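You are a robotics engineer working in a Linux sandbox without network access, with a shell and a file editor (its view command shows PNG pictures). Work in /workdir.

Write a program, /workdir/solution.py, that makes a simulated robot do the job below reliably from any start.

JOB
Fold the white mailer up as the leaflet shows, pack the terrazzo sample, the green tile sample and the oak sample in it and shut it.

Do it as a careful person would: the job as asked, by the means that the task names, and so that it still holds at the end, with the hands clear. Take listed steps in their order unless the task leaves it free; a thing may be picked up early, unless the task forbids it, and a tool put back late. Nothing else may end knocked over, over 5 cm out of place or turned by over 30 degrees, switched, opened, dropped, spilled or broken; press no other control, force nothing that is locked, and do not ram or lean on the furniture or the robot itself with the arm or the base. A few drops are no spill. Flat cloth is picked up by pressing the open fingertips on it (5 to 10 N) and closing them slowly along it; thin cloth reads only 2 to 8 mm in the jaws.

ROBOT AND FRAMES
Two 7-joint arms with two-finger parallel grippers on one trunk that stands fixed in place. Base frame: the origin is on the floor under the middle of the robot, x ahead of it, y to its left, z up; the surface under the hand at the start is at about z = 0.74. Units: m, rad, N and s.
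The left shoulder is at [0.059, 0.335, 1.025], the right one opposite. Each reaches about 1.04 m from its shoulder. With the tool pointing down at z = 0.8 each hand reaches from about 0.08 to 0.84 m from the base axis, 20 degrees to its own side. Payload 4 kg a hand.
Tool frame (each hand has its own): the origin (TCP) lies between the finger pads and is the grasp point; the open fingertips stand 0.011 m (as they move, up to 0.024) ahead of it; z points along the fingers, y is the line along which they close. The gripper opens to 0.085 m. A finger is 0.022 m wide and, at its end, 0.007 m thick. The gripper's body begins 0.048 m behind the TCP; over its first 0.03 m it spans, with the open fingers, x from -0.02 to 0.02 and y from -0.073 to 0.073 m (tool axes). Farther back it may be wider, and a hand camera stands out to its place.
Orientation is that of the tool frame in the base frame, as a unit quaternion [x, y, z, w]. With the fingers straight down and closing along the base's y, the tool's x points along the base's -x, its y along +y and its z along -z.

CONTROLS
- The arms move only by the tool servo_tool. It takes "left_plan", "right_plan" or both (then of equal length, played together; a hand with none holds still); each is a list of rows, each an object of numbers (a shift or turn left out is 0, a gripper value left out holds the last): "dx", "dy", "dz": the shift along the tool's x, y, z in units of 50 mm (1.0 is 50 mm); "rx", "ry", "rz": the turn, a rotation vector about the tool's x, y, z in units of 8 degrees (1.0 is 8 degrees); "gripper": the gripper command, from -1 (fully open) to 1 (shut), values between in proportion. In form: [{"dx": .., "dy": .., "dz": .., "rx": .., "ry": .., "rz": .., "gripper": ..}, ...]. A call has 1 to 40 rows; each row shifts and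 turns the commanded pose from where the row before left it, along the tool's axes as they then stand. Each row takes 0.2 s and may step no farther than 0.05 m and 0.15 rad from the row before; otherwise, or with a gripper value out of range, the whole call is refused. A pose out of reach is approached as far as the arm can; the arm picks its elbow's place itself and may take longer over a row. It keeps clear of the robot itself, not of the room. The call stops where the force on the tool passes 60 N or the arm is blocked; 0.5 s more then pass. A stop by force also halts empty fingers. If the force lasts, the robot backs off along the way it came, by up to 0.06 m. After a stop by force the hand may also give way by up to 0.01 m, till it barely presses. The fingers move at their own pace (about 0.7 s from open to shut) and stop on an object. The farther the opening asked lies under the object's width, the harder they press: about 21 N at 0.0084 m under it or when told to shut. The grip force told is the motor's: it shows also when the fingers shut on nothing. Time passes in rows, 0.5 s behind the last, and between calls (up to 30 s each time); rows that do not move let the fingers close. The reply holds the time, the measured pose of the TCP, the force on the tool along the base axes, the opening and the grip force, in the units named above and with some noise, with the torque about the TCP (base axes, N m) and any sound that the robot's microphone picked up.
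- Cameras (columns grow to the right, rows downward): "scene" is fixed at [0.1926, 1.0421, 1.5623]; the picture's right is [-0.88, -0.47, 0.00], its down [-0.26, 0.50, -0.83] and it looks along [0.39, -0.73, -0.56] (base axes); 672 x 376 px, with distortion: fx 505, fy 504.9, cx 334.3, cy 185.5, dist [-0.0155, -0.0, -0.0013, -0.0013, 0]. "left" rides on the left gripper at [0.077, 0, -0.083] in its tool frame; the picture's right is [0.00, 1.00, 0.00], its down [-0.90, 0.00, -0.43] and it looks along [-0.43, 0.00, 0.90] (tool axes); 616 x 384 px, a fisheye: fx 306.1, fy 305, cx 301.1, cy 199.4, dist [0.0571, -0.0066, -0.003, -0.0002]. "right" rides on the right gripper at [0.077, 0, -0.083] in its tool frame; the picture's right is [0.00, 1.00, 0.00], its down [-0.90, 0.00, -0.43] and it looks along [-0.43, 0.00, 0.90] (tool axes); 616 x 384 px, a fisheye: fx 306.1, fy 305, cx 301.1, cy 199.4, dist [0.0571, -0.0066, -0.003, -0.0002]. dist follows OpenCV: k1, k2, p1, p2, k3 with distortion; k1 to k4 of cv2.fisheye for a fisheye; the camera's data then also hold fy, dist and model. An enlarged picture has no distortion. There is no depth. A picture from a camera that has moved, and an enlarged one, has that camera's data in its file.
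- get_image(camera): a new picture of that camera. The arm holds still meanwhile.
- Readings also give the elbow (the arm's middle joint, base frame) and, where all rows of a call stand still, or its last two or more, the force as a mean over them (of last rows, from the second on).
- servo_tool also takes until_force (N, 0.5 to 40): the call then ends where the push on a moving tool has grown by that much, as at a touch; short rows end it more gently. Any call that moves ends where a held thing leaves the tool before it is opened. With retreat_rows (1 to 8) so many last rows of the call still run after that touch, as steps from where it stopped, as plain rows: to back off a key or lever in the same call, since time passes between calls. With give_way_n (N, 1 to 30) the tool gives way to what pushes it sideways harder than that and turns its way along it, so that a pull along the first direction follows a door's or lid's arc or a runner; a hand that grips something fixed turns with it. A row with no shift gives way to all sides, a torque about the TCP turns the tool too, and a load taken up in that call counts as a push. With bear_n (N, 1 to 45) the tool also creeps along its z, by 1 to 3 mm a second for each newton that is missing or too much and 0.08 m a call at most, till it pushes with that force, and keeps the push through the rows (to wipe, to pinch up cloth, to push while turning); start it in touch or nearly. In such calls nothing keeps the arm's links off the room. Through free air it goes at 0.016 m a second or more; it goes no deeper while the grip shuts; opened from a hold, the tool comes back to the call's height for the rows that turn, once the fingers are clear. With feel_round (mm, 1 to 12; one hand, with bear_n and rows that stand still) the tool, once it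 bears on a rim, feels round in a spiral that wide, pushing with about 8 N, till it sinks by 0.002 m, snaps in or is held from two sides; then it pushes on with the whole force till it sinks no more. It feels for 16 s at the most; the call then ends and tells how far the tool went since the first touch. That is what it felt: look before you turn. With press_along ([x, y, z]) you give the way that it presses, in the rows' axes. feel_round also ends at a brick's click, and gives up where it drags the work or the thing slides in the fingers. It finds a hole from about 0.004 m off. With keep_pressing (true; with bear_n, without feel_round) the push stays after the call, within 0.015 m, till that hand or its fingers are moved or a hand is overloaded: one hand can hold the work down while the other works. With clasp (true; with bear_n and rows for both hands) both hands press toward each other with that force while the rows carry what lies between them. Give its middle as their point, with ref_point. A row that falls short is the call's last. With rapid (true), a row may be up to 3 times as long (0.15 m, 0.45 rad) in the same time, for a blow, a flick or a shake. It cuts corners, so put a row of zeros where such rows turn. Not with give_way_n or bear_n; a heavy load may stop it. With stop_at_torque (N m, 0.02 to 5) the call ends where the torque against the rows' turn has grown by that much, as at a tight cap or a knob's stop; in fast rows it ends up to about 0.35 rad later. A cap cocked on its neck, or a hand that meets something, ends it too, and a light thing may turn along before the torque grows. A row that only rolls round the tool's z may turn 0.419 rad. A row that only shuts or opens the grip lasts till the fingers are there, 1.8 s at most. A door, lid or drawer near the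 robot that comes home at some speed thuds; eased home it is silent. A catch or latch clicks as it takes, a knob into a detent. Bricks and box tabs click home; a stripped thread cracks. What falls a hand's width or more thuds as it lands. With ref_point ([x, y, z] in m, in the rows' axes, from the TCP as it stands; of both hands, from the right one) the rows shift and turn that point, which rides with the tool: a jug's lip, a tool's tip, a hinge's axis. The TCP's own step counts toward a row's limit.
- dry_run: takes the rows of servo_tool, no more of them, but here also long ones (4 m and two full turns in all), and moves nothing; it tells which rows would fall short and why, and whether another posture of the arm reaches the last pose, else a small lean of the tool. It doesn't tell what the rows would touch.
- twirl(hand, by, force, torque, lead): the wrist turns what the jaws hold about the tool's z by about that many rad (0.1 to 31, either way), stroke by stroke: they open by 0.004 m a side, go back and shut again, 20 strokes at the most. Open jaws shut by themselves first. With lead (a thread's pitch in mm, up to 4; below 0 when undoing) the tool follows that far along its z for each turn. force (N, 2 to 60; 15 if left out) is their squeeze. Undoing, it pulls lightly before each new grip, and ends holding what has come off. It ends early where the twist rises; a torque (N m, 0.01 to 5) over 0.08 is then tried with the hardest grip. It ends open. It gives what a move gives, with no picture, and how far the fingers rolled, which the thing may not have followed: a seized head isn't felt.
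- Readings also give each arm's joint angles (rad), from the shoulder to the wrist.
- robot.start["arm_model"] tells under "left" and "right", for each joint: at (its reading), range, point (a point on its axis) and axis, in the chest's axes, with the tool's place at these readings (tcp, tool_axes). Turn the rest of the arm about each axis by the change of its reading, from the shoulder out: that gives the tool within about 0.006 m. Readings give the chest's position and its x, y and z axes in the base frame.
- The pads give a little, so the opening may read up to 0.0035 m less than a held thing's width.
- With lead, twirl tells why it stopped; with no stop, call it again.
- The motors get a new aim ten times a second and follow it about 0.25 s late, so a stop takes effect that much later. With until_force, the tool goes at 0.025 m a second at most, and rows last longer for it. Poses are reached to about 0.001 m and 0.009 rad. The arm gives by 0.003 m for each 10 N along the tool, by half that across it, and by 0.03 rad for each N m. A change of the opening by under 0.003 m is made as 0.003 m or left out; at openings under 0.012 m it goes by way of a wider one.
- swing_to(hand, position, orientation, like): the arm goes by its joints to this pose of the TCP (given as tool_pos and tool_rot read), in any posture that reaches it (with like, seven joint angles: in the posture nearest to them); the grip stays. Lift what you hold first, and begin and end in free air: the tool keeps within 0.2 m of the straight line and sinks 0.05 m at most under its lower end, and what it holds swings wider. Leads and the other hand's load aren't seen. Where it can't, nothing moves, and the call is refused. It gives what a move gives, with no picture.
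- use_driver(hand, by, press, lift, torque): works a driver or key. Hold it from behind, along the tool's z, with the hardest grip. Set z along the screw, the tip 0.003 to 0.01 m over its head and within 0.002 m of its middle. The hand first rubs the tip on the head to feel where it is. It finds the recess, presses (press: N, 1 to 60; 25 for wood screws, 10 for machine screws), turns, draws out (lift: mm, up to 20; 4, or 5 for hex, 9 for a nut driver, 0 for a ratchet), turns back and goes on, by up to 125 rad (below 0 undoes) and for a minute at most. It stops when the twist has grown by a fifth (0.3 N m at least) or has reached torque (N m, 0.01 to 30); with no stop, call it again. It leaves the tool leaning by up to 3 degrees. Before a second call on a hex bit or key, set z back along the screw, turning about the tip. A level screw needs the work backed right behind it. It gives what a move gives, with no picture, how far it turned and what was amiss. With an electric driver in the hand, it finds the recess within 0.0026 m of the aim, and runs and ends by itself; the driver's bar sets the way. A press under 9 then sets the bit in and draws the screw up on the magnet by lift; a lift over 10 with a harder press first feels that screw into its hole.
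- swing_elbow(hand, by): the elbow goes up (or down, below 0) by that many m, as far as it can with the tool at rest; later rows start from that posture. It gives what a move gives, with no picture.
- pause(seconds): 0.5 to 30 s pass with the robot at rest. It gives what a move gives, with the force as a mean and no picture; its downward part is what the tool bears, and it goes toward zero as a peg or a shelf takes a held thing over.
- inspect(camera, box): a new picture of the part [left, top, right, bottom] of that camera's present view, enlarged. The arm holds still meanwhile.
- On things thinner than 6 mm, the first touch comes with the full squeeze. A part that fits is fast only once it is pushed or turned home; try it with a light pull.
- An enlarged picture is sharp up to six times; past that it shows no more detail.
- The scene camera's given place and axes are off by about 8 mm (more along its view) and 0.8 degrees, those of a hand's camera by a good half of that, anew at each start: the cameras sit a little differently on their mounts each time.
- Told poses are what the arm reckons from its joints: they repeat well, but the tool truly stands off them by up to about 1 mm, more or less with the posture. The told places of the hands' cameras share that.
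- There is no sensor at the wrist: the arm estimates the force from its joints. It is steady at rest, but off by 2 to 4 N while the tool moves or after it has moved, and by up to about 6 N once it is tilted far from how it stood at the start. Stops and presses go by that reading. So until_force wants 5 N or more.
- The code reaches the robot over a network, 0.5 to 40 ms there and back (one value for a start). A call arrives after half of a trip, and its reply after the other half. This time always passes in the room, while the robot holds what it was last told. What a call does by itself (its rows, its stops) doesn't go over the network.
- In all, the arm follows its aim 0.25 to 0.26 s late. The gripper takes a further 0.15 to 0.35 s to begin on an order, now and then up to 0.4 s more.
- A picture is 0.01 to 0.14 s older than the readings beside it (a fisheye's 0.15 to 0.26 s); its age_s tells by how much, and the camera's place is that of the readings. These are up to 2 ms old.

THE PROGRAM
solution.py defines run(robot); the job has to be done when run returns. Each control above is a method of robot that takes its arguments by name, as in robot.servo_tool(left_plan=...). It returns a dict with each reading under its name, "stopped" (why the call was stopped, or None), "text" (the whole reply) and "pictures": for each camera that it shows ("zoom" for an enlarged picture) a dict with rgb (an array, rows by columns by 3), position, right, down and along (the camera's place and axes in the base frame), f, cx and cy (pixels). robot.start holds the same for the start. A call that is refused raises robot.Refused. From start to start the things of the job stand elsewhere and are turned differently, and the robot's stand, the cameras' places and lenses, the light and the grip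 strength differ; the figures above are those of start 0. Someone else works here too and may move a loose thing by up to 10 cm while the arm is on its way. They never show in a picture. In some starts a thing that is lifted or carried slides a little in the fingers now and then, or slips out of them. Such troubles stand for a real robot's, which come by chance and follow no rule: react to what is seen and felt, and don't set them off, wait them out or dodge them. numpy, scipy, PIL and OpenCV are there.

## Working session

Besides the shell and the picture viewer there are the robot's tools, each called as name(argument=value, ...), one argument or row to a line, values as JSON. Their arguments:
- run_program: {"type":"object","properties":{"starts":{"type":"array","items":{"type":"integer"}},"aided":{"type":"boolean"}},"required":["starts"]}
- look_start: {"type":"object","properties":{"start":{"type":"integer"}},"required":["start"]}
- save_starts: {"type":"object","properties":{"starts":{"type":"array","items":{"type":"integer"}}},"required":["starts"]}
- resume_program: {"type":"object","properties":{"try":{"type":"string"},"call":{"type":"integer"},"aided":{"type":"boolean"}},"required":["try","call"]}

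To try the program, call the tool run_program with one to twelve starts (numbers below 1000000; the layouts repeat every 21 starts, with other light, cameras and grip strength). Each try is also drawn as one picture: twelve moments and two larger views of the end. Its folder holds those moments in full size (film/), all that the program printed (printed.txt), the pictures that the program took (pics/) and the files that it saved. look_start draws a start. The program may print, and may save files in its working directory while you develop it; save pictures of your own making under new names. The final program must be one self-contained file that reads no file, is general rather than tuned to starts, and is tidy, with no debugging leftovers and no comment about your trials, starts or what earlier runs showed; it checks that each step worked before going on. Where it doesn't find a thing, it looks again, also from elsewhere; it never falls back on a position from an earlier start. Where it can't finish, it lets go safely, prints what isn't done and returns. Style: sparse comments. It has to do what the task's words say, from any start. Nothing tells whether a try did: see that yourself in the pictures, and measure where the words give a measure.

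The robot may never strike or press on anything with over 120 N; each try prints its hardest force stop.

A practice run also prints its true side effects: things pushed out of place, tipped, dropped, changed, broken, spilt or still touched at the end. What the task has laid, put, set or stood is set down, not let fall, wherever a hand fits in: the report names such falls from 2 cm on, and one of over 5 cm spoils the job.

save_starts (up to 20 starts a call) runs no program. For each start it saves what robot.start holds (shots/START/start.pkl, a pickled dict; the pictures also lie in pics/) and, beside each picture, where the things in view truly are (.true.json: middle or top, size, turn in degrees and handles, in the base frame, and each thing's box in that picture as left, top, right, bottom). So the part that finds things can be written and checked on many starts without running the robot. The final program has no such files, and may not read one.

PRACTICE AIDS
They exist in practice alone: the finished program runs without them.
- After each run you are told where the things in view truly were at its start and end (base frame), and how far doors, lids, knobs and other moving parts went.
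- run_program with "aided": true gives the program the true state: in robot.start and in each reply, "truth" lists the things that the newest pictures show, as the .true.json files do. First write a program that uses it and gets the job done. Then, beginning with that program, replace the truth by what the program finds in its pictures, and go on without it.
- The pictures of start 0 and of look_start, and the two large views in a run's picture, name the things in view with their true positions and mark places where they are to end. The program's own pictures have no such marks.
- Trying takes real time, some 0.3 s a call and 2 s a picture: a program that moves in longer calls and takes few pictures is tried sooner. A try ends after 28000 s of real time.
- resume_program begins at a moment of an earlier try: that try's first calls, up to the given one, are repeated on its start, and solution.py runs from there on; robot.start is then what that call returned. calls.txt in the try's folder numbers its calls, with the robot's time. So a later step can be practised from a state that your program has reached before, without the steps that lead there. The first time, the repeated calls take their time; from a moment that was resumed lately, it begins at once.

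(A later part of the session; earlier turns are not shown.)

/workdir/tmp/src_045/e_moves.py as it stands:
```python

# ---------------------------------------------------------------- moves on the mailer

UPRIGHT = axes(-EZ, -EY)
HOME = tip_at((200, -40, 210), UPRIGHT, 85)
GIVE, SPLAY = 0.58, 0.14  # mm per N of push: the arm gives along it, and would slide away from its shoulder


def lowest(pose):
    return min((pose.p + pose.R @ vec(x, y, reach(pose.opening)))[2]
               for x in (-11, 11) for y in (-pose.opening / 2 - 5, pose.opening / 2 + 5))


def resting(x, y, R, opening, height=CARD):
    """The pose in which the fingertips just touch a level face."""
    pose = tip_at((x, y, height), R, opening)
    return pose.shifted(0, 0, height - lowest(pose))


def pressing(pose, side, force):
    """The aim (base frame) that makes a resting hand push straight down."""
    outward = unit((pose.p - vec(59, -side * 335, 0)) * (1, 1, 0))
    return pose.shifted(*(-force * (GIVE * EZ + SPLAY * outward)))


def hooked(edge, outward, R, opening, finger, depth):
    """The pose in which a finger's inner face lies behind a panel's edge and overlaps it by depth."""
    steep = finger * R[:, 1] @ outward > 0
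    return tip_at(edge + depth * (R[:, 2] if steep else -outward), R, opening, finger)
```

```bash
cd /workdir; ls; ls src dev; wc -l src/*
```

```text
__pycache__
dev
pics
runs
shots
solution.py
src
start0
tmp
dev:
b
chk.py
common.py
dev.py
e1.py
e2.py
e3.py
e4.py
e5.py
e6.py
l
lib0.py
mk.sh
mock.py
mont.py
p
rec.py
t1.py
t10.py
t11.py
t12.py
t13.py
t14.py
t15.py
t16.py
t17.py
t18.py
t19.py
t2.py
t3.py
t4.py
t5.py
t6.py
t7.py
t8.py
t9.py
tools.py
v1.py
v2.py
v3.py
v4.py
x0.py
x1.py
x10.py
x2.py
x3.py
x4.py
x5.py
x6.py
x7.py
x8.py
x9.py

src:
a_core.py
b_rig.py
c_eyes.py
d_plan.py
e_moves.py
f_steps.py
g_job.py
  185 src/a_core.py
  126 src/b_rig.py
  350 src/c_eyes.py
  122 src/d_plan.py
  146 src/e_moves.py
  288 src/f_steps.py
  235 src/g_job.py
 1452 total
```

```bash
cd /workdir; cat src/a_core.py src/b_rig.py
```

```text
"""Folds a roll-end mailer, packs three samples in it and shuts it.

Lengths are in mm, angles in degrees. The mailer's frame has its origin on the table under the middle of the
base, X along the base and Y toward the lid. side = +1 is the right hand and the mailer's +X end.
"""
import re
from contextlib import contextmanager, suppress

import cv2
import numpy as np
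from scipy import ndimage
from scipy.spatial.transform import Rotation

EX, EY, EZ = np.eye(3)
HAND = {1: 'right', -1: 'left'}


class Trouble(Exception):
    pass


def vec(*v):
    return np.array(v, float)


def unit(v):
    return np.asarray(v, float) / np.linalg.norm(v)


def sin(a):
    return np.sin(np.radians(a))


def cos(a):
    return np.cos(np.radians(a))


def wrap(a, period=360):
    return (a + period / 2) % period - period / 2


def turn(axis, angle):
    return Rotation.from_rotvec(unit(axis) * np.radians(angle)).as_matrix()


def axes(z, x):
    z = unit(z)
    x = unit(np.asarray(x, float) - z * np.dot(x, z))
    return np.column_stack([x, np.cross(z, x), z])


def reach(opening):
    """How far the fingertips stand ahead of the TCP."""
    return 24 + 57.2 * (np.sqrt(1 - ((opening / 2 - 5.5) / 57.2) ** 2) - 0.9954)


class Pose:
    """A pose of the TCP with the opening of the fingers."""

    def __init__(self, p, R, opening):
        self.p, self.R, self.opening = np.asarray(p, float), R, opening

    def shifted(self, *d):
        return Pose(self.p + vec(*d), self.R, self.opening)

    def backed(self, distance):
        return self.shifted(*(-distance * self.R[:, 2]))

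    def opened(self, opening):
        return Pose(self.p, self.R, opening)

    def mirrored(self, side):
        if side > 0:
            return self
        return Pose(self.p * (-1, 1, 1), np.diag([-1, 1, 1]) @ self.R @ np.diag([1, -1, 1]), self.opening)

    def tip(self):
        return self.p + self.R[:, 2] * reach(self.opening)


def tip_at(point, R, opening=0, finger=0):
    """The pose that puts the middle of the fingertips (or the inner edge of finger +-1) at a point."""
    return Pose(np.asarray(point, float) - R @ vec(0, finger * opening / 2, reach(opening)), R, opening)


class Place:
    """A frame that lies on the table."""

    def __init__(self, x, y, yaw, z):
        self.x, self.y, self.yaw, self.z = x, y, wrap(yaw), z
        self.o, self.R = vec(x, y, z), turn(EZ, yaw)

    def world(self, points):
        return np.asarray(points, float) @ self.R.T + self.o

    def local(self, points):
        return (np.asarray(points, float) - self.o) @ self.R

    def moved(self, x, y):
        return Place(*self.world((x, y, 0))[:2], self.yaw, self.z)

    def toward(self, other, shares):
        change = vec(other.x - self.x, other.y - self.y, wrap(other.yaw - self.yaw))
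        return Place(*(vec(self.x, self.y, self.yaw) + shares * change), self.z)

    def distance(self, other):
        return np.linalg.norm(self.o - other.o)

    def near(self, other, distance, angle, period=360):
        return self.distance(other) < distance and abs(wrap(self.yaw - other.yaw, period)) < angle

    def __call__(self, pose):
        return Pose(self.world(pose.p), self.R @ pose.R, pose.opening)


# ---------------------------------------------------------------- the blank

CARD = 3.0
WALL_Y, SIDE_X, WALL_H = 51.6, 93.3, 68.7


def both_sides(half):
    return half + [(-x, y) for x, y in half[::-1]]


def make_panels():
    """name: (parent, a point of the crease, the way from the crease into the panel, outline), all laid flat."""
    ear = [(90, 53.7), (133.5, 54), (137.5, 58), (137.5, 102), (112, 116.5), (90, 118)]
    wing = [(82, 123), (91, 124), (100, 127), (112, 134), (123, 143), (133, 154), (141.5, 165), (141.5, 192.5),
            (82, 213)]
    tuck = [(77.5, 220.1), (77.5, 260.5), (75.8, 269), (71, 276), (64, 280.8), (55.5, 282.5)]
    panels = {
        'base': (None, None, None, both_sides([(93.3, -51.6), (93.3, 51.6)])),
        'front': ('base', (0, -51.6), (0, -1), both_sides([(90, -120.3), (90, -51.6)])),
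        'back': ('base', (0, 51.6), (0, 1), both_sides([(90, 51.6), (90, 120.3)])),
        'lid': ('back', (0, 120.3), (0, 1), both_sides([(82, 120.3), (82, 220.1)])),
        'tuck': ('lid', (0, 220.1), (0, 1), both_sides(tuck)),
    }
    for s in (1, -1):
        for name, parent, x, outline in (
                ('front ear', 'front', 90, [(x, -y) for x, y in ear]),
                ('back ear', 'back', 90, ear),
                ('wing', 'lid', 82, wing),
                ('outer', 'base', 93.3, [(93.3, -52), (162.3, -52), (162.3, 52), (93.3, 52)]),
                ('top', ('outer', s), 162.3, [(162.3, -48.3), (169.1, -48), (169.1, 48), (162.3, 48.3)]),
                ('inner', ('top', s), 169.1, [(169.1, -48), (236.5, -45), (236.5, 45), (169.1, 48)])):
            panels[name, s] = (parent, (s * x, 0), (s, 0), [(s * u, v) for u, v in outline])
    return panels


PANELS = make_panels()


def lineage(name):
    return [name] + lineage(PANELS[name][0]) if name else []


def fold(angles):
    """The rotation and shift that take each flat panel to its folded place."""
    frames = {'base': (np.eye(3), np.zeros(3))}
    for name, (parent, crease, way, _) in PANELS.items():
        if parent:
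            R, t = frames[parent]
            angle = angles.get(name, 0)
            if angle:
                Q, c = turn((way[1], -way[0], 0), angle), vec(*crease, CARD / 2)
                R, t = R @ Q, t + R @ (c - Q @ c)
            frames[name] = R, t
    return frames


def on_panel(name, angles, x, y, z=0.0):
    """Where a point of the flat blank goes; z = 0 is the outer face."""
    R, t = fold(angles)[name]
    return R @ vec(x, y, z) + t


def riding(pose, name, angles):
    """Where a pose that is fixed to a panel of the flat blank goes."""
    R, t = fold(angles)[name]
    return Pose(R @ pose.p + t, R @ pose.R, pose.opening)


def sweep(start, end, step):
    return np.linspace(start, end, max(2, int(np.ceil(abs(end - start) / step)) + 1))

# ---------------------------------------------------------------- the robot

POSTURE = (-12, 28, -50, 81, 18, 88, 150)


def split(R, side):
    """Lean (a rotation vector) and camera bearing of a tool, the bearing within the wrist's range."""
    axis = np.cross(-EZ, R[:, 2])
    lean = axis * np.arctan2(np.linalg.norm(axis), -R[2, 2]) / max(np.linalg.norm(axis), 1e-9)
    x = Rotation.from_rotvec(-lean).apply(R[:, 0])
    return np.r_[lean, np.radians((np.degrees(np.arctan2(side * x[1], -x[0])) + 50) % 360 - 50)]


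def join(parts, side):
    return Rotation.from_rotvec(parts[:3]).as_matrix() @ axes(-EZ, (-np.cos(parts[3]), side * np.sin(parts[3]), 0))


class Rig:
    """Keeps the commanded poses, since the robot's rows are steps from them."""

    def __init__(self, robot):
        self.robot, self.state = robot, robot.start
        self.aim = {side: self.pose(side) for side in HAND}
        self.clicks = 0

    def call(self, name, **arguments):
        reply = getattr(self.robot, name)(**arguments)
        self.clicks += len(re.findall(r'heard:.*click', reply['text']))
        if 'left_tool_pos' in reply:
            self.state = reply
        return reply

    def read(self, side, name):
        return np.array(self.state[f'{HAND[side]}_{name}'], float)

    def pose(self, side):
        return Pose(1000 * self.read(side, 'tool_pos'), Rotation.from_quat(self.read(side, 'tool_rot')).as_matrix(),
                    1000 * float(self.read(side, 'opening')))

    def force(self, side):
        return self.read(side, 'wrist_force')

    def settle(self, side):
        """Takes the measured pose as the commanded one. Only for a hand that touches nothing."""
        self.aim[side] = self.pose(side).opened(self.aim[side].opening)

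    def steps(self, side, path, pace):
        poses, last = [], self.aim[side]
        for goal in path:
            a, b = split(last.R, side), split(goal.R, side)
            swing = np.degrees(np.linalg.norm(b[:3] - a[:3]))
            size = max(np.linalg.norm(goal.p - last.p) / pace, swing / 7)
            n = max(1, int(np.ceil(max(size, np.degrees(abs(b[3] - a[3])) / 8))))
            while True:
                part = [Pose(last.p + (goal.p - last.p) * t, join(a + (b - a) * t, side), goal.opening)
                        for t in np.arange(1, n + 1) / n]
                turns = [Rotation.from_matrix(u.R.T @ v.R).magnitude() for u, v in zip([last] + part, part)]
                if max(turns) < 0.147:
                    break
                n += 1
            poses += part
            last = goal
        return poses

    def rows(self, side, poses):
        rows = []
        for goal in poses:
            last, self.aim[side] = self.aim[side], goal
            step = np.r_[last.R.T @ (goal.p - last.p) / 50,
                         Rotation.from_matrix(last.R.T @ goal.R).as_rotvec(degrees=True) / 8,
                         np.clip(1 - goal.opening / 42.5, -1, 1)]
            rows.append(dict(zip(('dx', 'dy', 'dz', 'rx', 'ry', 'rz', 'gripper'), map(float, step))))
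        return rows

    def move(self, paths, pace=35, carrying=False, **options):
        """Takes each hand through its poses at pace mm a row."""
        poses = {side: self.steps(side, path, pace) for side, path in paths.items()}
        while any(poses.values()):
            n = max(map(len, poses.values()))
            poses = {side: path + [(path or [self.aim[side]])[-1]] * (n - len(path)) for side, path in poses.items()}
            plans = {HAND[side] + '_plan': self.rows(side, path[:40]) for side, path in poses.items()}
            reply = self.call('servo_tool', **plans, **options)
            if not reply['stopped'] and 'out of reach' not in reply['text']:
                poses = {side: path[40:] for side, path in poses.items()}
                continue
            wanted = dict(self.aim)
            for side in HAND if reply['stopped'] else poses:
                self.settle(side)
            # Card that slides off half open fingers also counts as a lost load.
            if carrying or 'left the tool' not in str(reply['stopped']):
                raise Trouble(f"a move was cut short ({reply['stopped'] or 'out of reach'})")
            row = min(int(re.findall(r'row (\d+)', reply['stopped'] + ' row 40')[0]), 40, n)
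            poses = {side: self.steps(side, poses[side][row - 1:] if side in poses else [wanted[side]], 45)
                     for side in HAND}

    def go(self, side, *path, **options):
        self.move({side: path}, **options)

    def approach(self, goals, slack=4, **options):
        """Goes gently to the poses. A touch ends the move, and is a trouble if it comes more than slack too soon."""
        try:
            self.move({side: [pose] for side, pose in goals.items()}, pace=5, until_force=12, **options)
        except Trouble:
            if any(np.linalg.norm(self.pose(side).p - pose.p) > slack for side, pose in goals.items()):
                raise

    def holds(self, side, least):
        """Whether something keeps the fingers that much farther apart than they were told to be."""
        return self.pose(side).opening > self.aim[side].opening + least

    def swing(self, side, pose):
        """Goes to a pose in the posture that leaves the wrist its whole range."""
        with suppress(self.robot.Refused):
            self.call('swing_to', hand=HAND[side], position=list(pose.p / 1000), like=list(np.radians(POSTURE)),
                      orientation=list(Rotation.from_matrix(pose.R).as_quat()))
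        self.settle(side)

    def wrist_flipped(self, side):
        return self.read(side, 'joint angles')[5] < 0

    def pause(self, seconds):
        self.call('pause', seconds=seconds)

    def picture(self, camera):
        return self.call('get_image', camera=camera)['pictures'][camera]
```

```bash
cd /workdir; cat src/e_moves.py src/f_steps.py
```

```text
# ---------------------------------------------------------------- hands and eyes on the mailer

GIVE, SPLAY = 0.58, 0.14  # mm per N of push: the arm gives along it, and would slide away from its shoulder


def lowest(pose):
    return min((pose.p + pose.R @ vec(x, y, reach(pose.opening)))[2]
               for x in (-11, 11) for y in (-pose.opening / 2 - 5, pose.opening / 2 + 5))


def resting(x, y, R, opening, height=CARD):
    """The pose in which the fingertips just touch a level face."""
    pose = tip_at((x, y, height), R, opening)
    return pose.shifted(0, 0, height - lowest(pose))


def pressing(pose, side, force):
    """The aim (base frame) that makes a resting hand push straight down."""
    return pose.shifted(*(-force * (GIVE * EZ + SPLAY * lifted(unit(from_shoulder(pose.p, side))))))


def hooked(edge, outward, R, opening, finger, depth):
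    """The pose in which a finger's inner face lies behind a panel's edge and overlaps it by depth."""
    steep = finger * R[:, 1] @ outward > 0
    return tip_at(edge + depth * (R[:, 2] if steep else -outward), R, opening, finger)


AHEAD = Place(0, 0, -90, TABLE_Z)
LOOKING_BACK = tip_at((200, 600, 320), axes(-EZ, EY), 85)
OVERVIEWS = [tip_at((210, 490, 440), axes((0, .14, -1), -EY), 85),
             tip_at((340, 560, 380), axes((.1, .35, -1), -EY), 85),
             tip_at((150, 450, 380), axes((-.1, -.1, -1), -EY), 85)]
HOME = tip_at((200, -40, 210), axes(-EZ, -EY), 85)
LOOKS = [tip_at((230, 10, 240), axes((-sin(40), 0, -cos(40)), -EY), 85),
         tip_at((130, -30, 235), axes((-.25, .14, -1), -EY), 85)]
ON_FLAP = resting(200, 0, axes((-.2, 0, -1), -EY), 0)
ON_BASE = resting(25, -8, axes((-.05, .05, -1), -EY), 0)
ON_WALL = resting(87.5, -15, axes((-.3, 0, -1), -EY), 0, 72.3)
BACKSTOP = tip_at((25, 64, 35), axes((-.72, -.33, -.6), EY))


class Bench:
    """M is the mailer's place and angles are those of its creases, as last seen.

    changed holds the least, the likely and the greatest angle of each crease that was worked since then.
    Poses on the mailer are given for the right hand, in the mailer's frame.
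    """

    def __init__(self, robot):
        self.rig = Rig(robot)
        self.eyes = Eyes(self.rig)
        self.M, self.angles, self.changed = None, dict.fromkeys(list(PANELS)[1:], 0), {}

    def shape(self):
        return Shape(self.M, self.angles)

    def placed(self, side, pose):
        return self.M(pose.mirrored(side))

    def go(self, side, *poses, **options):
        self.rig.go(side, *[self.placed(side, pose) for pose in poses], **options)

    def both(self, *poses, **options):
        self.rig.move({side: [self.placed(side, pose) for pose in poses] for side in HAND}, **options)

    def views_from(self, place, *poses, sides=HAND):
        views = []
        for pose in poses:
            with suppress(Trouble):
                self.rig.move({side: [place(pose.mirrored(side))] for side in sides})
            views += self.eyes.views(sides)
        return views

    def look(self, sides=HAND):
        """Finds the mailer's place and angles anew, and brings the hands home."""
        self.withdraw(list(filter(self.rig.wrist_flipped, sides)))
        ranges = {name: (angle - 12, angle + 12) for name in ('front', 'back') for angle in [self.angles[name]]
                  if angle > 30 and not self.shape().latched(1)}
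        ranges.update({name: (low, high) for name, (low, _, high) in self.changed.items()})
        guess = self.shape().bent({name: likely for name, (_, likely, _) in self.changed.items()})
        views = []
        for shift in (0, 0, 0), (50, -20, 100):
            views += self.views_from(self.M, *[pose.shifted(*shift) for pose in LOOKS], sides=sides)
            shape, match = find(views, guess, ranges)
            if match > .2:
                self.M, self.angles, self.changed = shape.place, shape.angles, {}
                self.record('look %.2f' % match, views, guess=guess, ranges=ranges)  #dev
                with suppress(Trouble):
                    self.rig.move({side: [self.placed(side, HOME)] for side in sides})
                return
        self.record('lost %.2f' % match, views, guess=guess, ranges=ranges)  #dev
        raise Trouble('the mailer was not found')

    def confirm(self, views):
        """Checks that the mailer is still where it was seen."""
        seen, match = find(views, self.shape(), {})
        self.record('confirm %.2f %.0f %.1f' % (match, seen.support(views), seen.place.distance(self.M)), views)  #dev
        if match > .3 and not seen.place.near(self.M, 12, 6):
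            raise Trouble('the mailer has moved')

    def withdraw(self, sides=HAND):
        """Lets go of whatever the hands hold or touch, and lifts them clear."""
        ways = {}
        for side in sides:
            self.rig.settle(side)
            free = self.rig.pose(side)
            free = free.opened(min(free.opening + 25, 85))
            back = free.backed(70)
            ways[side] = [free] * 5, [back], [back.shifted(0, 0, max(TABLE_Z + 340 - back.tip()[2], 0))]
        for leg in range(3):
            for side in sides:
                with suppress(Trouble):
                    self.rig.go(side, *ways[side][leg], pace=15)
        for side in sides:
            self.rig.swing(side, AHEAD(OVERVIEWS[0].mirrored(side)))

    def press(self, side, pose, force, above=130):
        self.go(side, pose.shifted(0, 0, above))
        self.rig.approach({side: self.placed(side, pose.shifted(0, 0, min(above, 5)))})
        self.rig.go(side, pressing(self.placed(side, pose), side, force), pace=5)

    def release(self, side, pose):
        self.go(side, pose.shifted(0, 0, 4), pace=6)
        self.go(side, pose.shifted(0, 0, 130), HOME)

    @contextmanager
    def holding(self, side, pose, force):
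        self.press(side, pose, force)
        self.confirm(self.eyes.views([-side]))
        yield
        self.release(side, pose)

    @contextmanager
    def backing(self):
        """The left hand stands behind the box."""
        way = [HOME, BACKSTOP.shifted(170, 30, 110), BACKSTOP.shifted(90, 30, 20), BACKSTOP.shifted(0, 12, 0)]
        self.go(-1, *way)
        self.go(-1, BACKSTOP, pace=4)
        yield
        self.go(-1, *way[::-1])

    def pinch(self, *sides):
        self.rig.move({side: [self.rig.aim[side].opened(0)] * 6 for side in sides})
        if not all(self.rig.holds(side, CARD / 2) for side in sides):
            raise Trouble('the fingers missed the card')


# ---------------------------------------------------------------- folding

EARS = {-1: 'front ear', 1: 'back ear'}
LATCHED = {'outer': 90, 'top': 92, 'inner': 88, 'front ear': 90, 'back ear': 90}


class Folder(Bench):
    """The folds. Card springs back, so each is taken well past its angle and held there for a while."""

    def raise_front(self, failures):
        R, start = axes((-.3, sin(25), -cos(25)), -EX), max(self.angles['front'] - 5, 0)

        def at(a, out=0):
            outward = vec(0, -cos(a), sin(a))
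            return hooked(on_panel('front', {'front': a}, 55, -120.3) + out * outward, outward, R, 40, -1, 12)

        with self.holding(-1, resting(20, 30, axes((-.2, 0, -1), EY), 0), 30):
            self.go(1, at(start, 8).shifted(0, 0, 100))
            self.rig.approach({1: self.M(at(start, 8))})
            self.changed = {'front': (0, 85, 110), **{('front ear', side): (-40, -15, 20) for side in HAND}}
            self.go(1, *[at(a, -4) for a in sweep(start, max(start, 30), 10)], pace=5)
            self.go(1, *[at(a) for a in sweep(max(start, 40), 152, 7)], pace=8)
            self.note('front')  #dev
            self.rig.pause(8 + 6 * failures)
            self.go(1, *[at(a) for a in sweep(145, 75, 10)], at(72).shifted(0, 0, 70), HOME, pace=20)

    def lift_back(self, preload):
        """Starts the back wall's fold by friction on the slanted edge of a wing."""
        n, start = unit((20.5, 59.5, 0)), max(self.angles['back'] - 3, 0)
        R = axes(-EZ * cos(6) - n * sin(6), np.cross(n, EZ))

        def at(a, out):
            edge = on_panel('back', {'back': a}, *(vec(105, 205.1, 0) + out * n)[:2])
            return tip_at(edge + min(out, 0) * .22 * EZ, R, 85, np.sign(R[:, 1] @ n))

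        self.go(1, at(start, 7).shifted(-60, -60, 70), at(start, 7).shifted(0, 0, 25), at(start, 7).shifted(0, 0, 6))
        self.changed = {'back': (0, 45, 75)}
        self.go(1, at(start, 7), at(start, -preload), pace=3)
        self.go(1, *[at(a, np.interp(a, [36, 65], [-preload, -2])) for a in sweep(start + 3, 108, 3)], pace=10)
        self.note('108')  #dev
        self.rig.pause(3)
        self.go(1, *[at(a, -2) for a in sweep(100, 40, 10)], at(36, 25), at(36, 25).shifted(30, 0, 80))

    @staticmethod
    def behind_wing(a, out=0):
        R, outward = axes((-.25, -.15, -1), EX), vec(0, cos(a), sin(a))
        edge = on_panel('back', {'back': a}, np.interp(a, [105, 135], [103, 94]), 210) + out * outward
        return hooked(edge, outward, R, 85, np.sign(R[1, 1]), np.interp(a, [40, 105, 145], [25, 16, 56]))

    def raise_back(self, failures):
        on_base, at = resting(20, -23, axes((0, .2, -1), -EY), 0), self.behind_wing
        self.press(-1, on_base, 35)
        self.confirm(self.eyes.views([1]))
        for preload in 7, 9, 11:
            if self.angles['back'] < 22:
                self.lift_back(preload)
                self.look([1])
        if self.angles['back'] < 22:
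            raise Trouble('the back wall did not lift')
        # The holding hand stays just over the card, or the lid's weight would tip the blank over.
        self.go(-1, on_base.shifted(0, 0, 3), pace=5)
        self.press(-1, ON_FLAP, 40, 3)
        start = self.angles['back'] - 10
        self.go(1, at(start, 20).shifted(20, -60, 110), at(start, 20).shifted(0, 0, 50), at(start, 14))
        self.changed = {'back': (0, 80, 110)}
        self.go(1, *[at(a) for a in sweep(start, 150, 5)], pace=15)
        self.note('back')  #dev
        self.rig.pause(8 + 6 * failures)
        self.go(1, *[at(a) for a in sweep(145, 65, 8)], at(62).shifted(100, 0, 0), HOME, pace=25)
        self.release(-1, ON_FLAP)

    def open_ears(self, side):
        return [end for end, ear in EARS.items() if self.angles[ear, side] < 72]

    def fold_ears(self, side, failures):
        """The push is low, or it would tip the wall inward and jam the ear on the base."""
        R = axes((-sin(52), 0, -cos(52)), -EY)
        with self.holding(-side, ON_FLAP, 40):
            for end in self.open_ears(side):
                start, *way = (tip_at((x, end * y, 11.5), R) for x, y in (
                    (128, 90), (128, 66), (124, 48), (112, 33), (97, 24), (80, 21), (66, 22.5)))
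                self.go(side, start.shifted(55, 0, 45), start.shifted(10, 0, 8), start)
                self.changed[EARS[end], side] = -30, 87, 120
                self.go(side, *way, pace=6)
                self.note('ear')  #dev
                self.rig.pause(8 + 6 * failures)
                self.go(side, way[-2], way[-3].shifted(10, 0, 0), way[-3].shifted(70, 0, 45), pace=12)
            self.go(side, HOME)

    def curl_side(self, side, preload):
        """Bends the inner wall up by friction on its edge, so that a finger fits under it."""
        def at(a, out):
            lean = np.interp(a, [15, 60], [4, 25])
            R = axes((-sin(lean), 0, -cos(lean)), -EY)
            return tip_at((169.1 + (67.4 + out) * cos(a), -25, (67.4 + out) * sin(a) - .7), R, 60, np.sign(R[0, 1]))

        start = max(self.angles['inner', side] - 6, 0)
        self.go(side, at(start, 9).shifted(0, 0, 60), at(start, 9).shifted(0, 0, 6))
        self.changed = {('inner', side): (0, 30, 70)}
        self.go(side, at(start, 9), at(start, -preload), pace=3)
        self.note('preload')  #dev
        self.go(side, *[at(a, np.interp(a, [20, 50], [-preload, -4])) for a in [2, 4, 7, *sweep(11, 68, 4)] if a > start],
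                pace=10)
        self.note('curled')  #dev
        self.rig.pause(2)
        self.go(side, *[at(a, -3) for a in sweep(62, 34, 7)], at(30, 25), at(30, 25).shifted(0, 0, 80))

    def curled(self, side):
        return on_panel(('inner', side), self.angles, side * 236.5, 0)[2] > 22

    def hook_side(self, side):
        R = axes((-sin(42), 0, -cos(42)), -EY)
        outer, top, inner = (self.angles[part, side] for part in ('outer', 'top', 'inner'))

        def at(a, out=0):
            angles = {('outer', 1): a, ('top', 1): top, ('inner', 1): inner}
            outward = vec(cos(a + top + inner), 0, sin(a + top + inner))
            edge = on_panel(('inner', 1), angles, 236.5 + out, -20)
            return hooked(edge, outward, R, 48, np.sign(R[0, 1]), np.interp(a - outer, [0, 20], [16, 24]))

        self.go(side, at(outer, 25).shifted(0, 0, 50), at(outer, 25).shifted(0, 0, -9), at(outer, 3))
        self.changed = {('outer', side): (0, 40, 80), ('inner', side): (0, 30, 70)}
        self.note('hook')  #dev
        self.go(side, *[at(a, -2 * (a < 32)) for a in sweep(outer, 96, 4)], pace=10)
        self.note('side')  #dev
        self.rig.pause(3)
        self.go(side, *[at(a) for a in sweep(90, 35, 10)], at(28, 45), at(28, 45).shifted(20, 0, 60), HOME)

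    def raise_side(self, side, failures):
        with self.holding(-side, ON_BASE, 25):
            for preload in 5, 6, 7:
                if not self.curled(side):
                    self.curl_side(side, preload)
                    self.look([side])
            if self.curled(side):
                self.hook_side(side)

    def straighten_walls(self, more):
        before, at = tip_at((30, -90, 50), axes((0, .3, -1), -EY)), self.behind_wing
        self.go(1, before.shifted(0, 0, 60), before)
        self.go(1, before.shifted(0, 28 + more, 0), pace=5)
        self.go(1, before, before.shifted(0, 0, 100))
        self.go(1, at(60, 30).shifted(0, -100, 80), at(60, 30).shifted(0, 0, 50), at(60, 30), at(60))
        self.go(1, *[at(a) for a in sweep(65, 98 + more, 5)], pace=15)
        self.go(1, *[at(a) for a in sweep(95, 75, 5)], at(72, 40), HOME, pace=20)

    def roll_side(self, side):
        """Rolls the inner wall over the ears and tells whether its tab clicked into the base."""
        R = axes((0, sin(24), -cos(24)), -EY)

        def at(x, z, opening=60):
            return tip_at((x, 18, z), R, opening, -np.sign(R[0, 1]))

        def astride(z, opening, x=90):
            return tip_at((x, 18, z), R, opening)

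        clicks = self.rig.clicks
        self.go(side, at(235, 190), at(235, 64))
        self.go(side, at(200, 59), at(160, 82), at(125, 102), at(100, 112), at(75, 112), at(55, 99), at(46, 82), pace=12)
        self.go(side, at(44, 66, 55), at(47, 52, 52), at(52, 40, 46), pace=6)
        self.go(side, *[astride(np.interp(w, [12, 43], [26, 39]), w, 96 - w / 2) for w in sweep(43, 12.5, 3.2)], pace=3)
        # The palm pushes the tab into its slot, while the fingers keep the two walls together.
        for opening in 0, 12.5, 0, 12.5, 0:
            self.go(side, astride(17, self.rig.aim[side].opening), *[astride(17, opening)] * 6, pace=4)
            for force in (22,) if opening else (36, 44, 50):
                if self.rig.clicks == clicks:
                    with suppress(Trouble):
                        self.rig.go(side, pressing(self.placed(side, astride(12, opening)), side, force), pace=3)
                    self.note('F%d' % force)  #dev
            if self.rig.clicks > clicks:
                break
        self.rig.pause(3)
        self.go(side, astride(14, 0), *[astride(14, 40)] * 4, pace=5)
        self.go(side, astride(150, 40).shifted(0, -30, 0), HOME)
        return self.rig.clicks > clicks

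    def latch_side(self, side, failures):
        first = not self.shape().latched(-side)
        with self.holding(-side, *((ON_FLAP, 30) if first else (ON_WALL, 15))):
            if first:
                self.straighten_walls(3 * failures)
                self.note('straight')  #dev
            self.changed = {('outer', side): (20, 70, 95), ('top', side): (0, 40, 70), ('inner', side): (0, 70, 120)}
            if self.roll_side(side):
                self.angles.update({(part, side): angle for part, angle in LATCHED.items()}, front=89, back=89)
                self.changed = {}

    def bend_by_tuck(self, point, R, lid, tuck, dwell):
        """Takes the tuck flap from its side, turns it and the lid to these angles and lets them spring back."""
        def at(angles, opening):
            angles = {**self.angles, 'lid': angles[0], 'tuck': angles[1]}
            return riding(tip_at((*point, CARD / 2), R, opening), 'tuck', angles)

        start, end = vec(self.angles['lid'], self.angles['tuck']), vec(lid, tuck)
        rest = np.where(abs(end - start) > 12, .62 * (end - 12 * np.sign(end)), start)
        self.go(1, at(start, 60).backed(70), at(start, 60))
        self.pinch(1)
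        self.go(1, *[at(angles, 0) for angles in np.linspace(start, end, 20)], pace=10)
        self.note('bent')  #dev
        self.rig.pause(dwell)
        self.go(1, *[at(angles, 0) for angles in np.linspace(end, rest, 10)], pace=10)
        self.go(1, *[at(rest, 30)] * 4, at(rest, 30).backed(70), HOME)

    def lay_lid_back(self, failures):
        with self.holding(-1, ON_WALL, 15):
            self.changed = {'lid': (-45, -20, 15)}
            self.bend_by_tuck((52, 250), axes((-cos(20), -sin(20), 0), EY), -45 - 5 * failures, 0, 4)

    def wings_in(self):
        return self.angles['lid'] > 15 and all(self.angles['wing', side] > 70 for side in HAND)

    def fold_wings(self, failures):
        """Folds both wings in and carries the lid forward by them, till the side walls hold them."""
        def at(lid, wing, opening=0, out=0):
            pose = tip_at((117 + out, 183 + out / 5, CARD / 2), axes((-sin(8), -cos(8), 0), -EX), opening)
            return riding(pose, ('wing', 1), {'back': self.angles['back'], 'lid': lid, ('wing', 1): wing})

        def each(path, **options):
            self.rig.move({side: [self.placed(side, pose) for pose in path(self.angles['wing', side])]
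                           for side in HAND}, **options)

        lid, low = self.angles['lid'], 46 + 2 * failures
        each(lambda wing: [at(lid, wing, 40, 75 * cos(wing)).backed(70 * sin(wing)), at(lid, wing, 40)], pace=20)
        self.changed = {'lid': (-30, 25, 70), ('wing', 1): (0, 84, 110), ('wing', -1): (0, 84, 110)}
        self.pinch(*HAND)
        each(lambda wing: [at(lid * (1 - t), wing + (94 - wing) * t) for t in np.linspace(0, 1, 17)], pace=10)
        self.note('wings')  #dev
        self.both(*[at(a, np.interp(a, [20, 40], [94, 91])) for a in sweep(0, low, 3)], pace=10)
        self.note('lowered')  #dev
        self.rig.pause(8 + 6 * failures)
        self.both(*[at(a, 91) for a in sweep(low, 38, 3)], *[at(38, 90, 16)] * 4)
        self.both(at(38, 90, 16).backed(40), pace=10)
        self.both(at(38, 90, 16).backed(40).shifted(60, 0, 50), HOME)

    @staticmethod
    def on_corner(lid, tuck, clear=0):
        """One finger lies on the tuck flap, the other is clear of the lid by that many degrees."""
        angles = {'back': 90, 'lid': lid, 'tuck': tuck}
        p = on_panel('tuck', angles, 15, 260)
        q = min((on_panel('lid', angles, 15, y) for y in range(130, 220)), key=lambda q: abs(np.linalg.norm(q - p) - 46))
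        R = turn(EX, clear) @ axes(np.cross(q - p, EX), -EX)
        return tip_at(p, R, 46, -np.sign(R[1, 1]))

    @staticmethod
    def on_lid(a, lean=0, opening=70):
        R = axes((0, sin(lean), -cos(lean)), -EX)
        return tip_at(on_panel('lid', {'back': 90, 'lid': a}, 15, 176), R, opening, np.sign(R[1, 1]))

    def feed_tuck(self, bend):
        """Squeezes the tuck flap toward the lid and lowers both till it is behind the front wall."""
        at, lid, tuck = self.on_corner, self.angles['back'] + self.angles['lid'] - 90, self.angles['tuck']
        self.go(1, at(lid, tuck, 12).backed(70), at(lid, tuck, 12).backed(10))
        self.go(1, *[at(lid + (46 - lid) * t, tuck + (bend - tuck) * t, 12 - 12 * t ** 3) for t in np.linspace(0, 1, 16)],
                pace=4)
        self.note('squeezed')  #dev
        self.go(1, *[at(a, bend) for a in sweep(46, 61, 3)], pace=4)
        self.note('entered')  #dev
        lean = np.degrees(np.arcsin(at(61, bend).R[1, 2]))
        self.go(1, *[self.on_lid(61, lean * (1 - t), 46 + 24 * t) for t in np.linspace(0, 1, 8)], pace=4)
        self.note('opened')  #dev

    def shut_lid(self, failures):
        if failures:
            self.changed = {'tuck': (0, 60, 110), **{('wing', side): (0, 84, 110) for side in HAND}}
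            self.look()
        if not self.wings_in():
            self.fold_wings(failures)
            self.look()
        with self.backing():
            if self.angles['tuck'] < 38:
                self.changed = {'lid': (-20, 25, 70), 'tuck': (0, 49, 90)}
                self.bend_by_tuck((56, 258), axes(-EX, -EY), self.angles['lid'], 92, 8)
                self.look([1])
            if self.angles['tuck'] < 30:
                raise Trouble('the tuck flap did not stay bent')
            self.changed = {'lid': (0, 91, 100)}
            if self.angles['lid'] < 62:
                self.feed_tuck(126 + 4 * failures)
            else:
                self.go(1, self.on_lid(61).shifted(0, 0, 60))
            self.angles['tuck'] = 89
            self.go(1, *[self.on_lid(a) for a in sweep(61, 94 + failures, 3)], pace=4)
            self.note('pressed')  #dev
            self.rig.pause(10)
            self.go(1, self.on_lid(90).shifted(0, 0, 30), pace=5)
            self.go(1, HOME)
```

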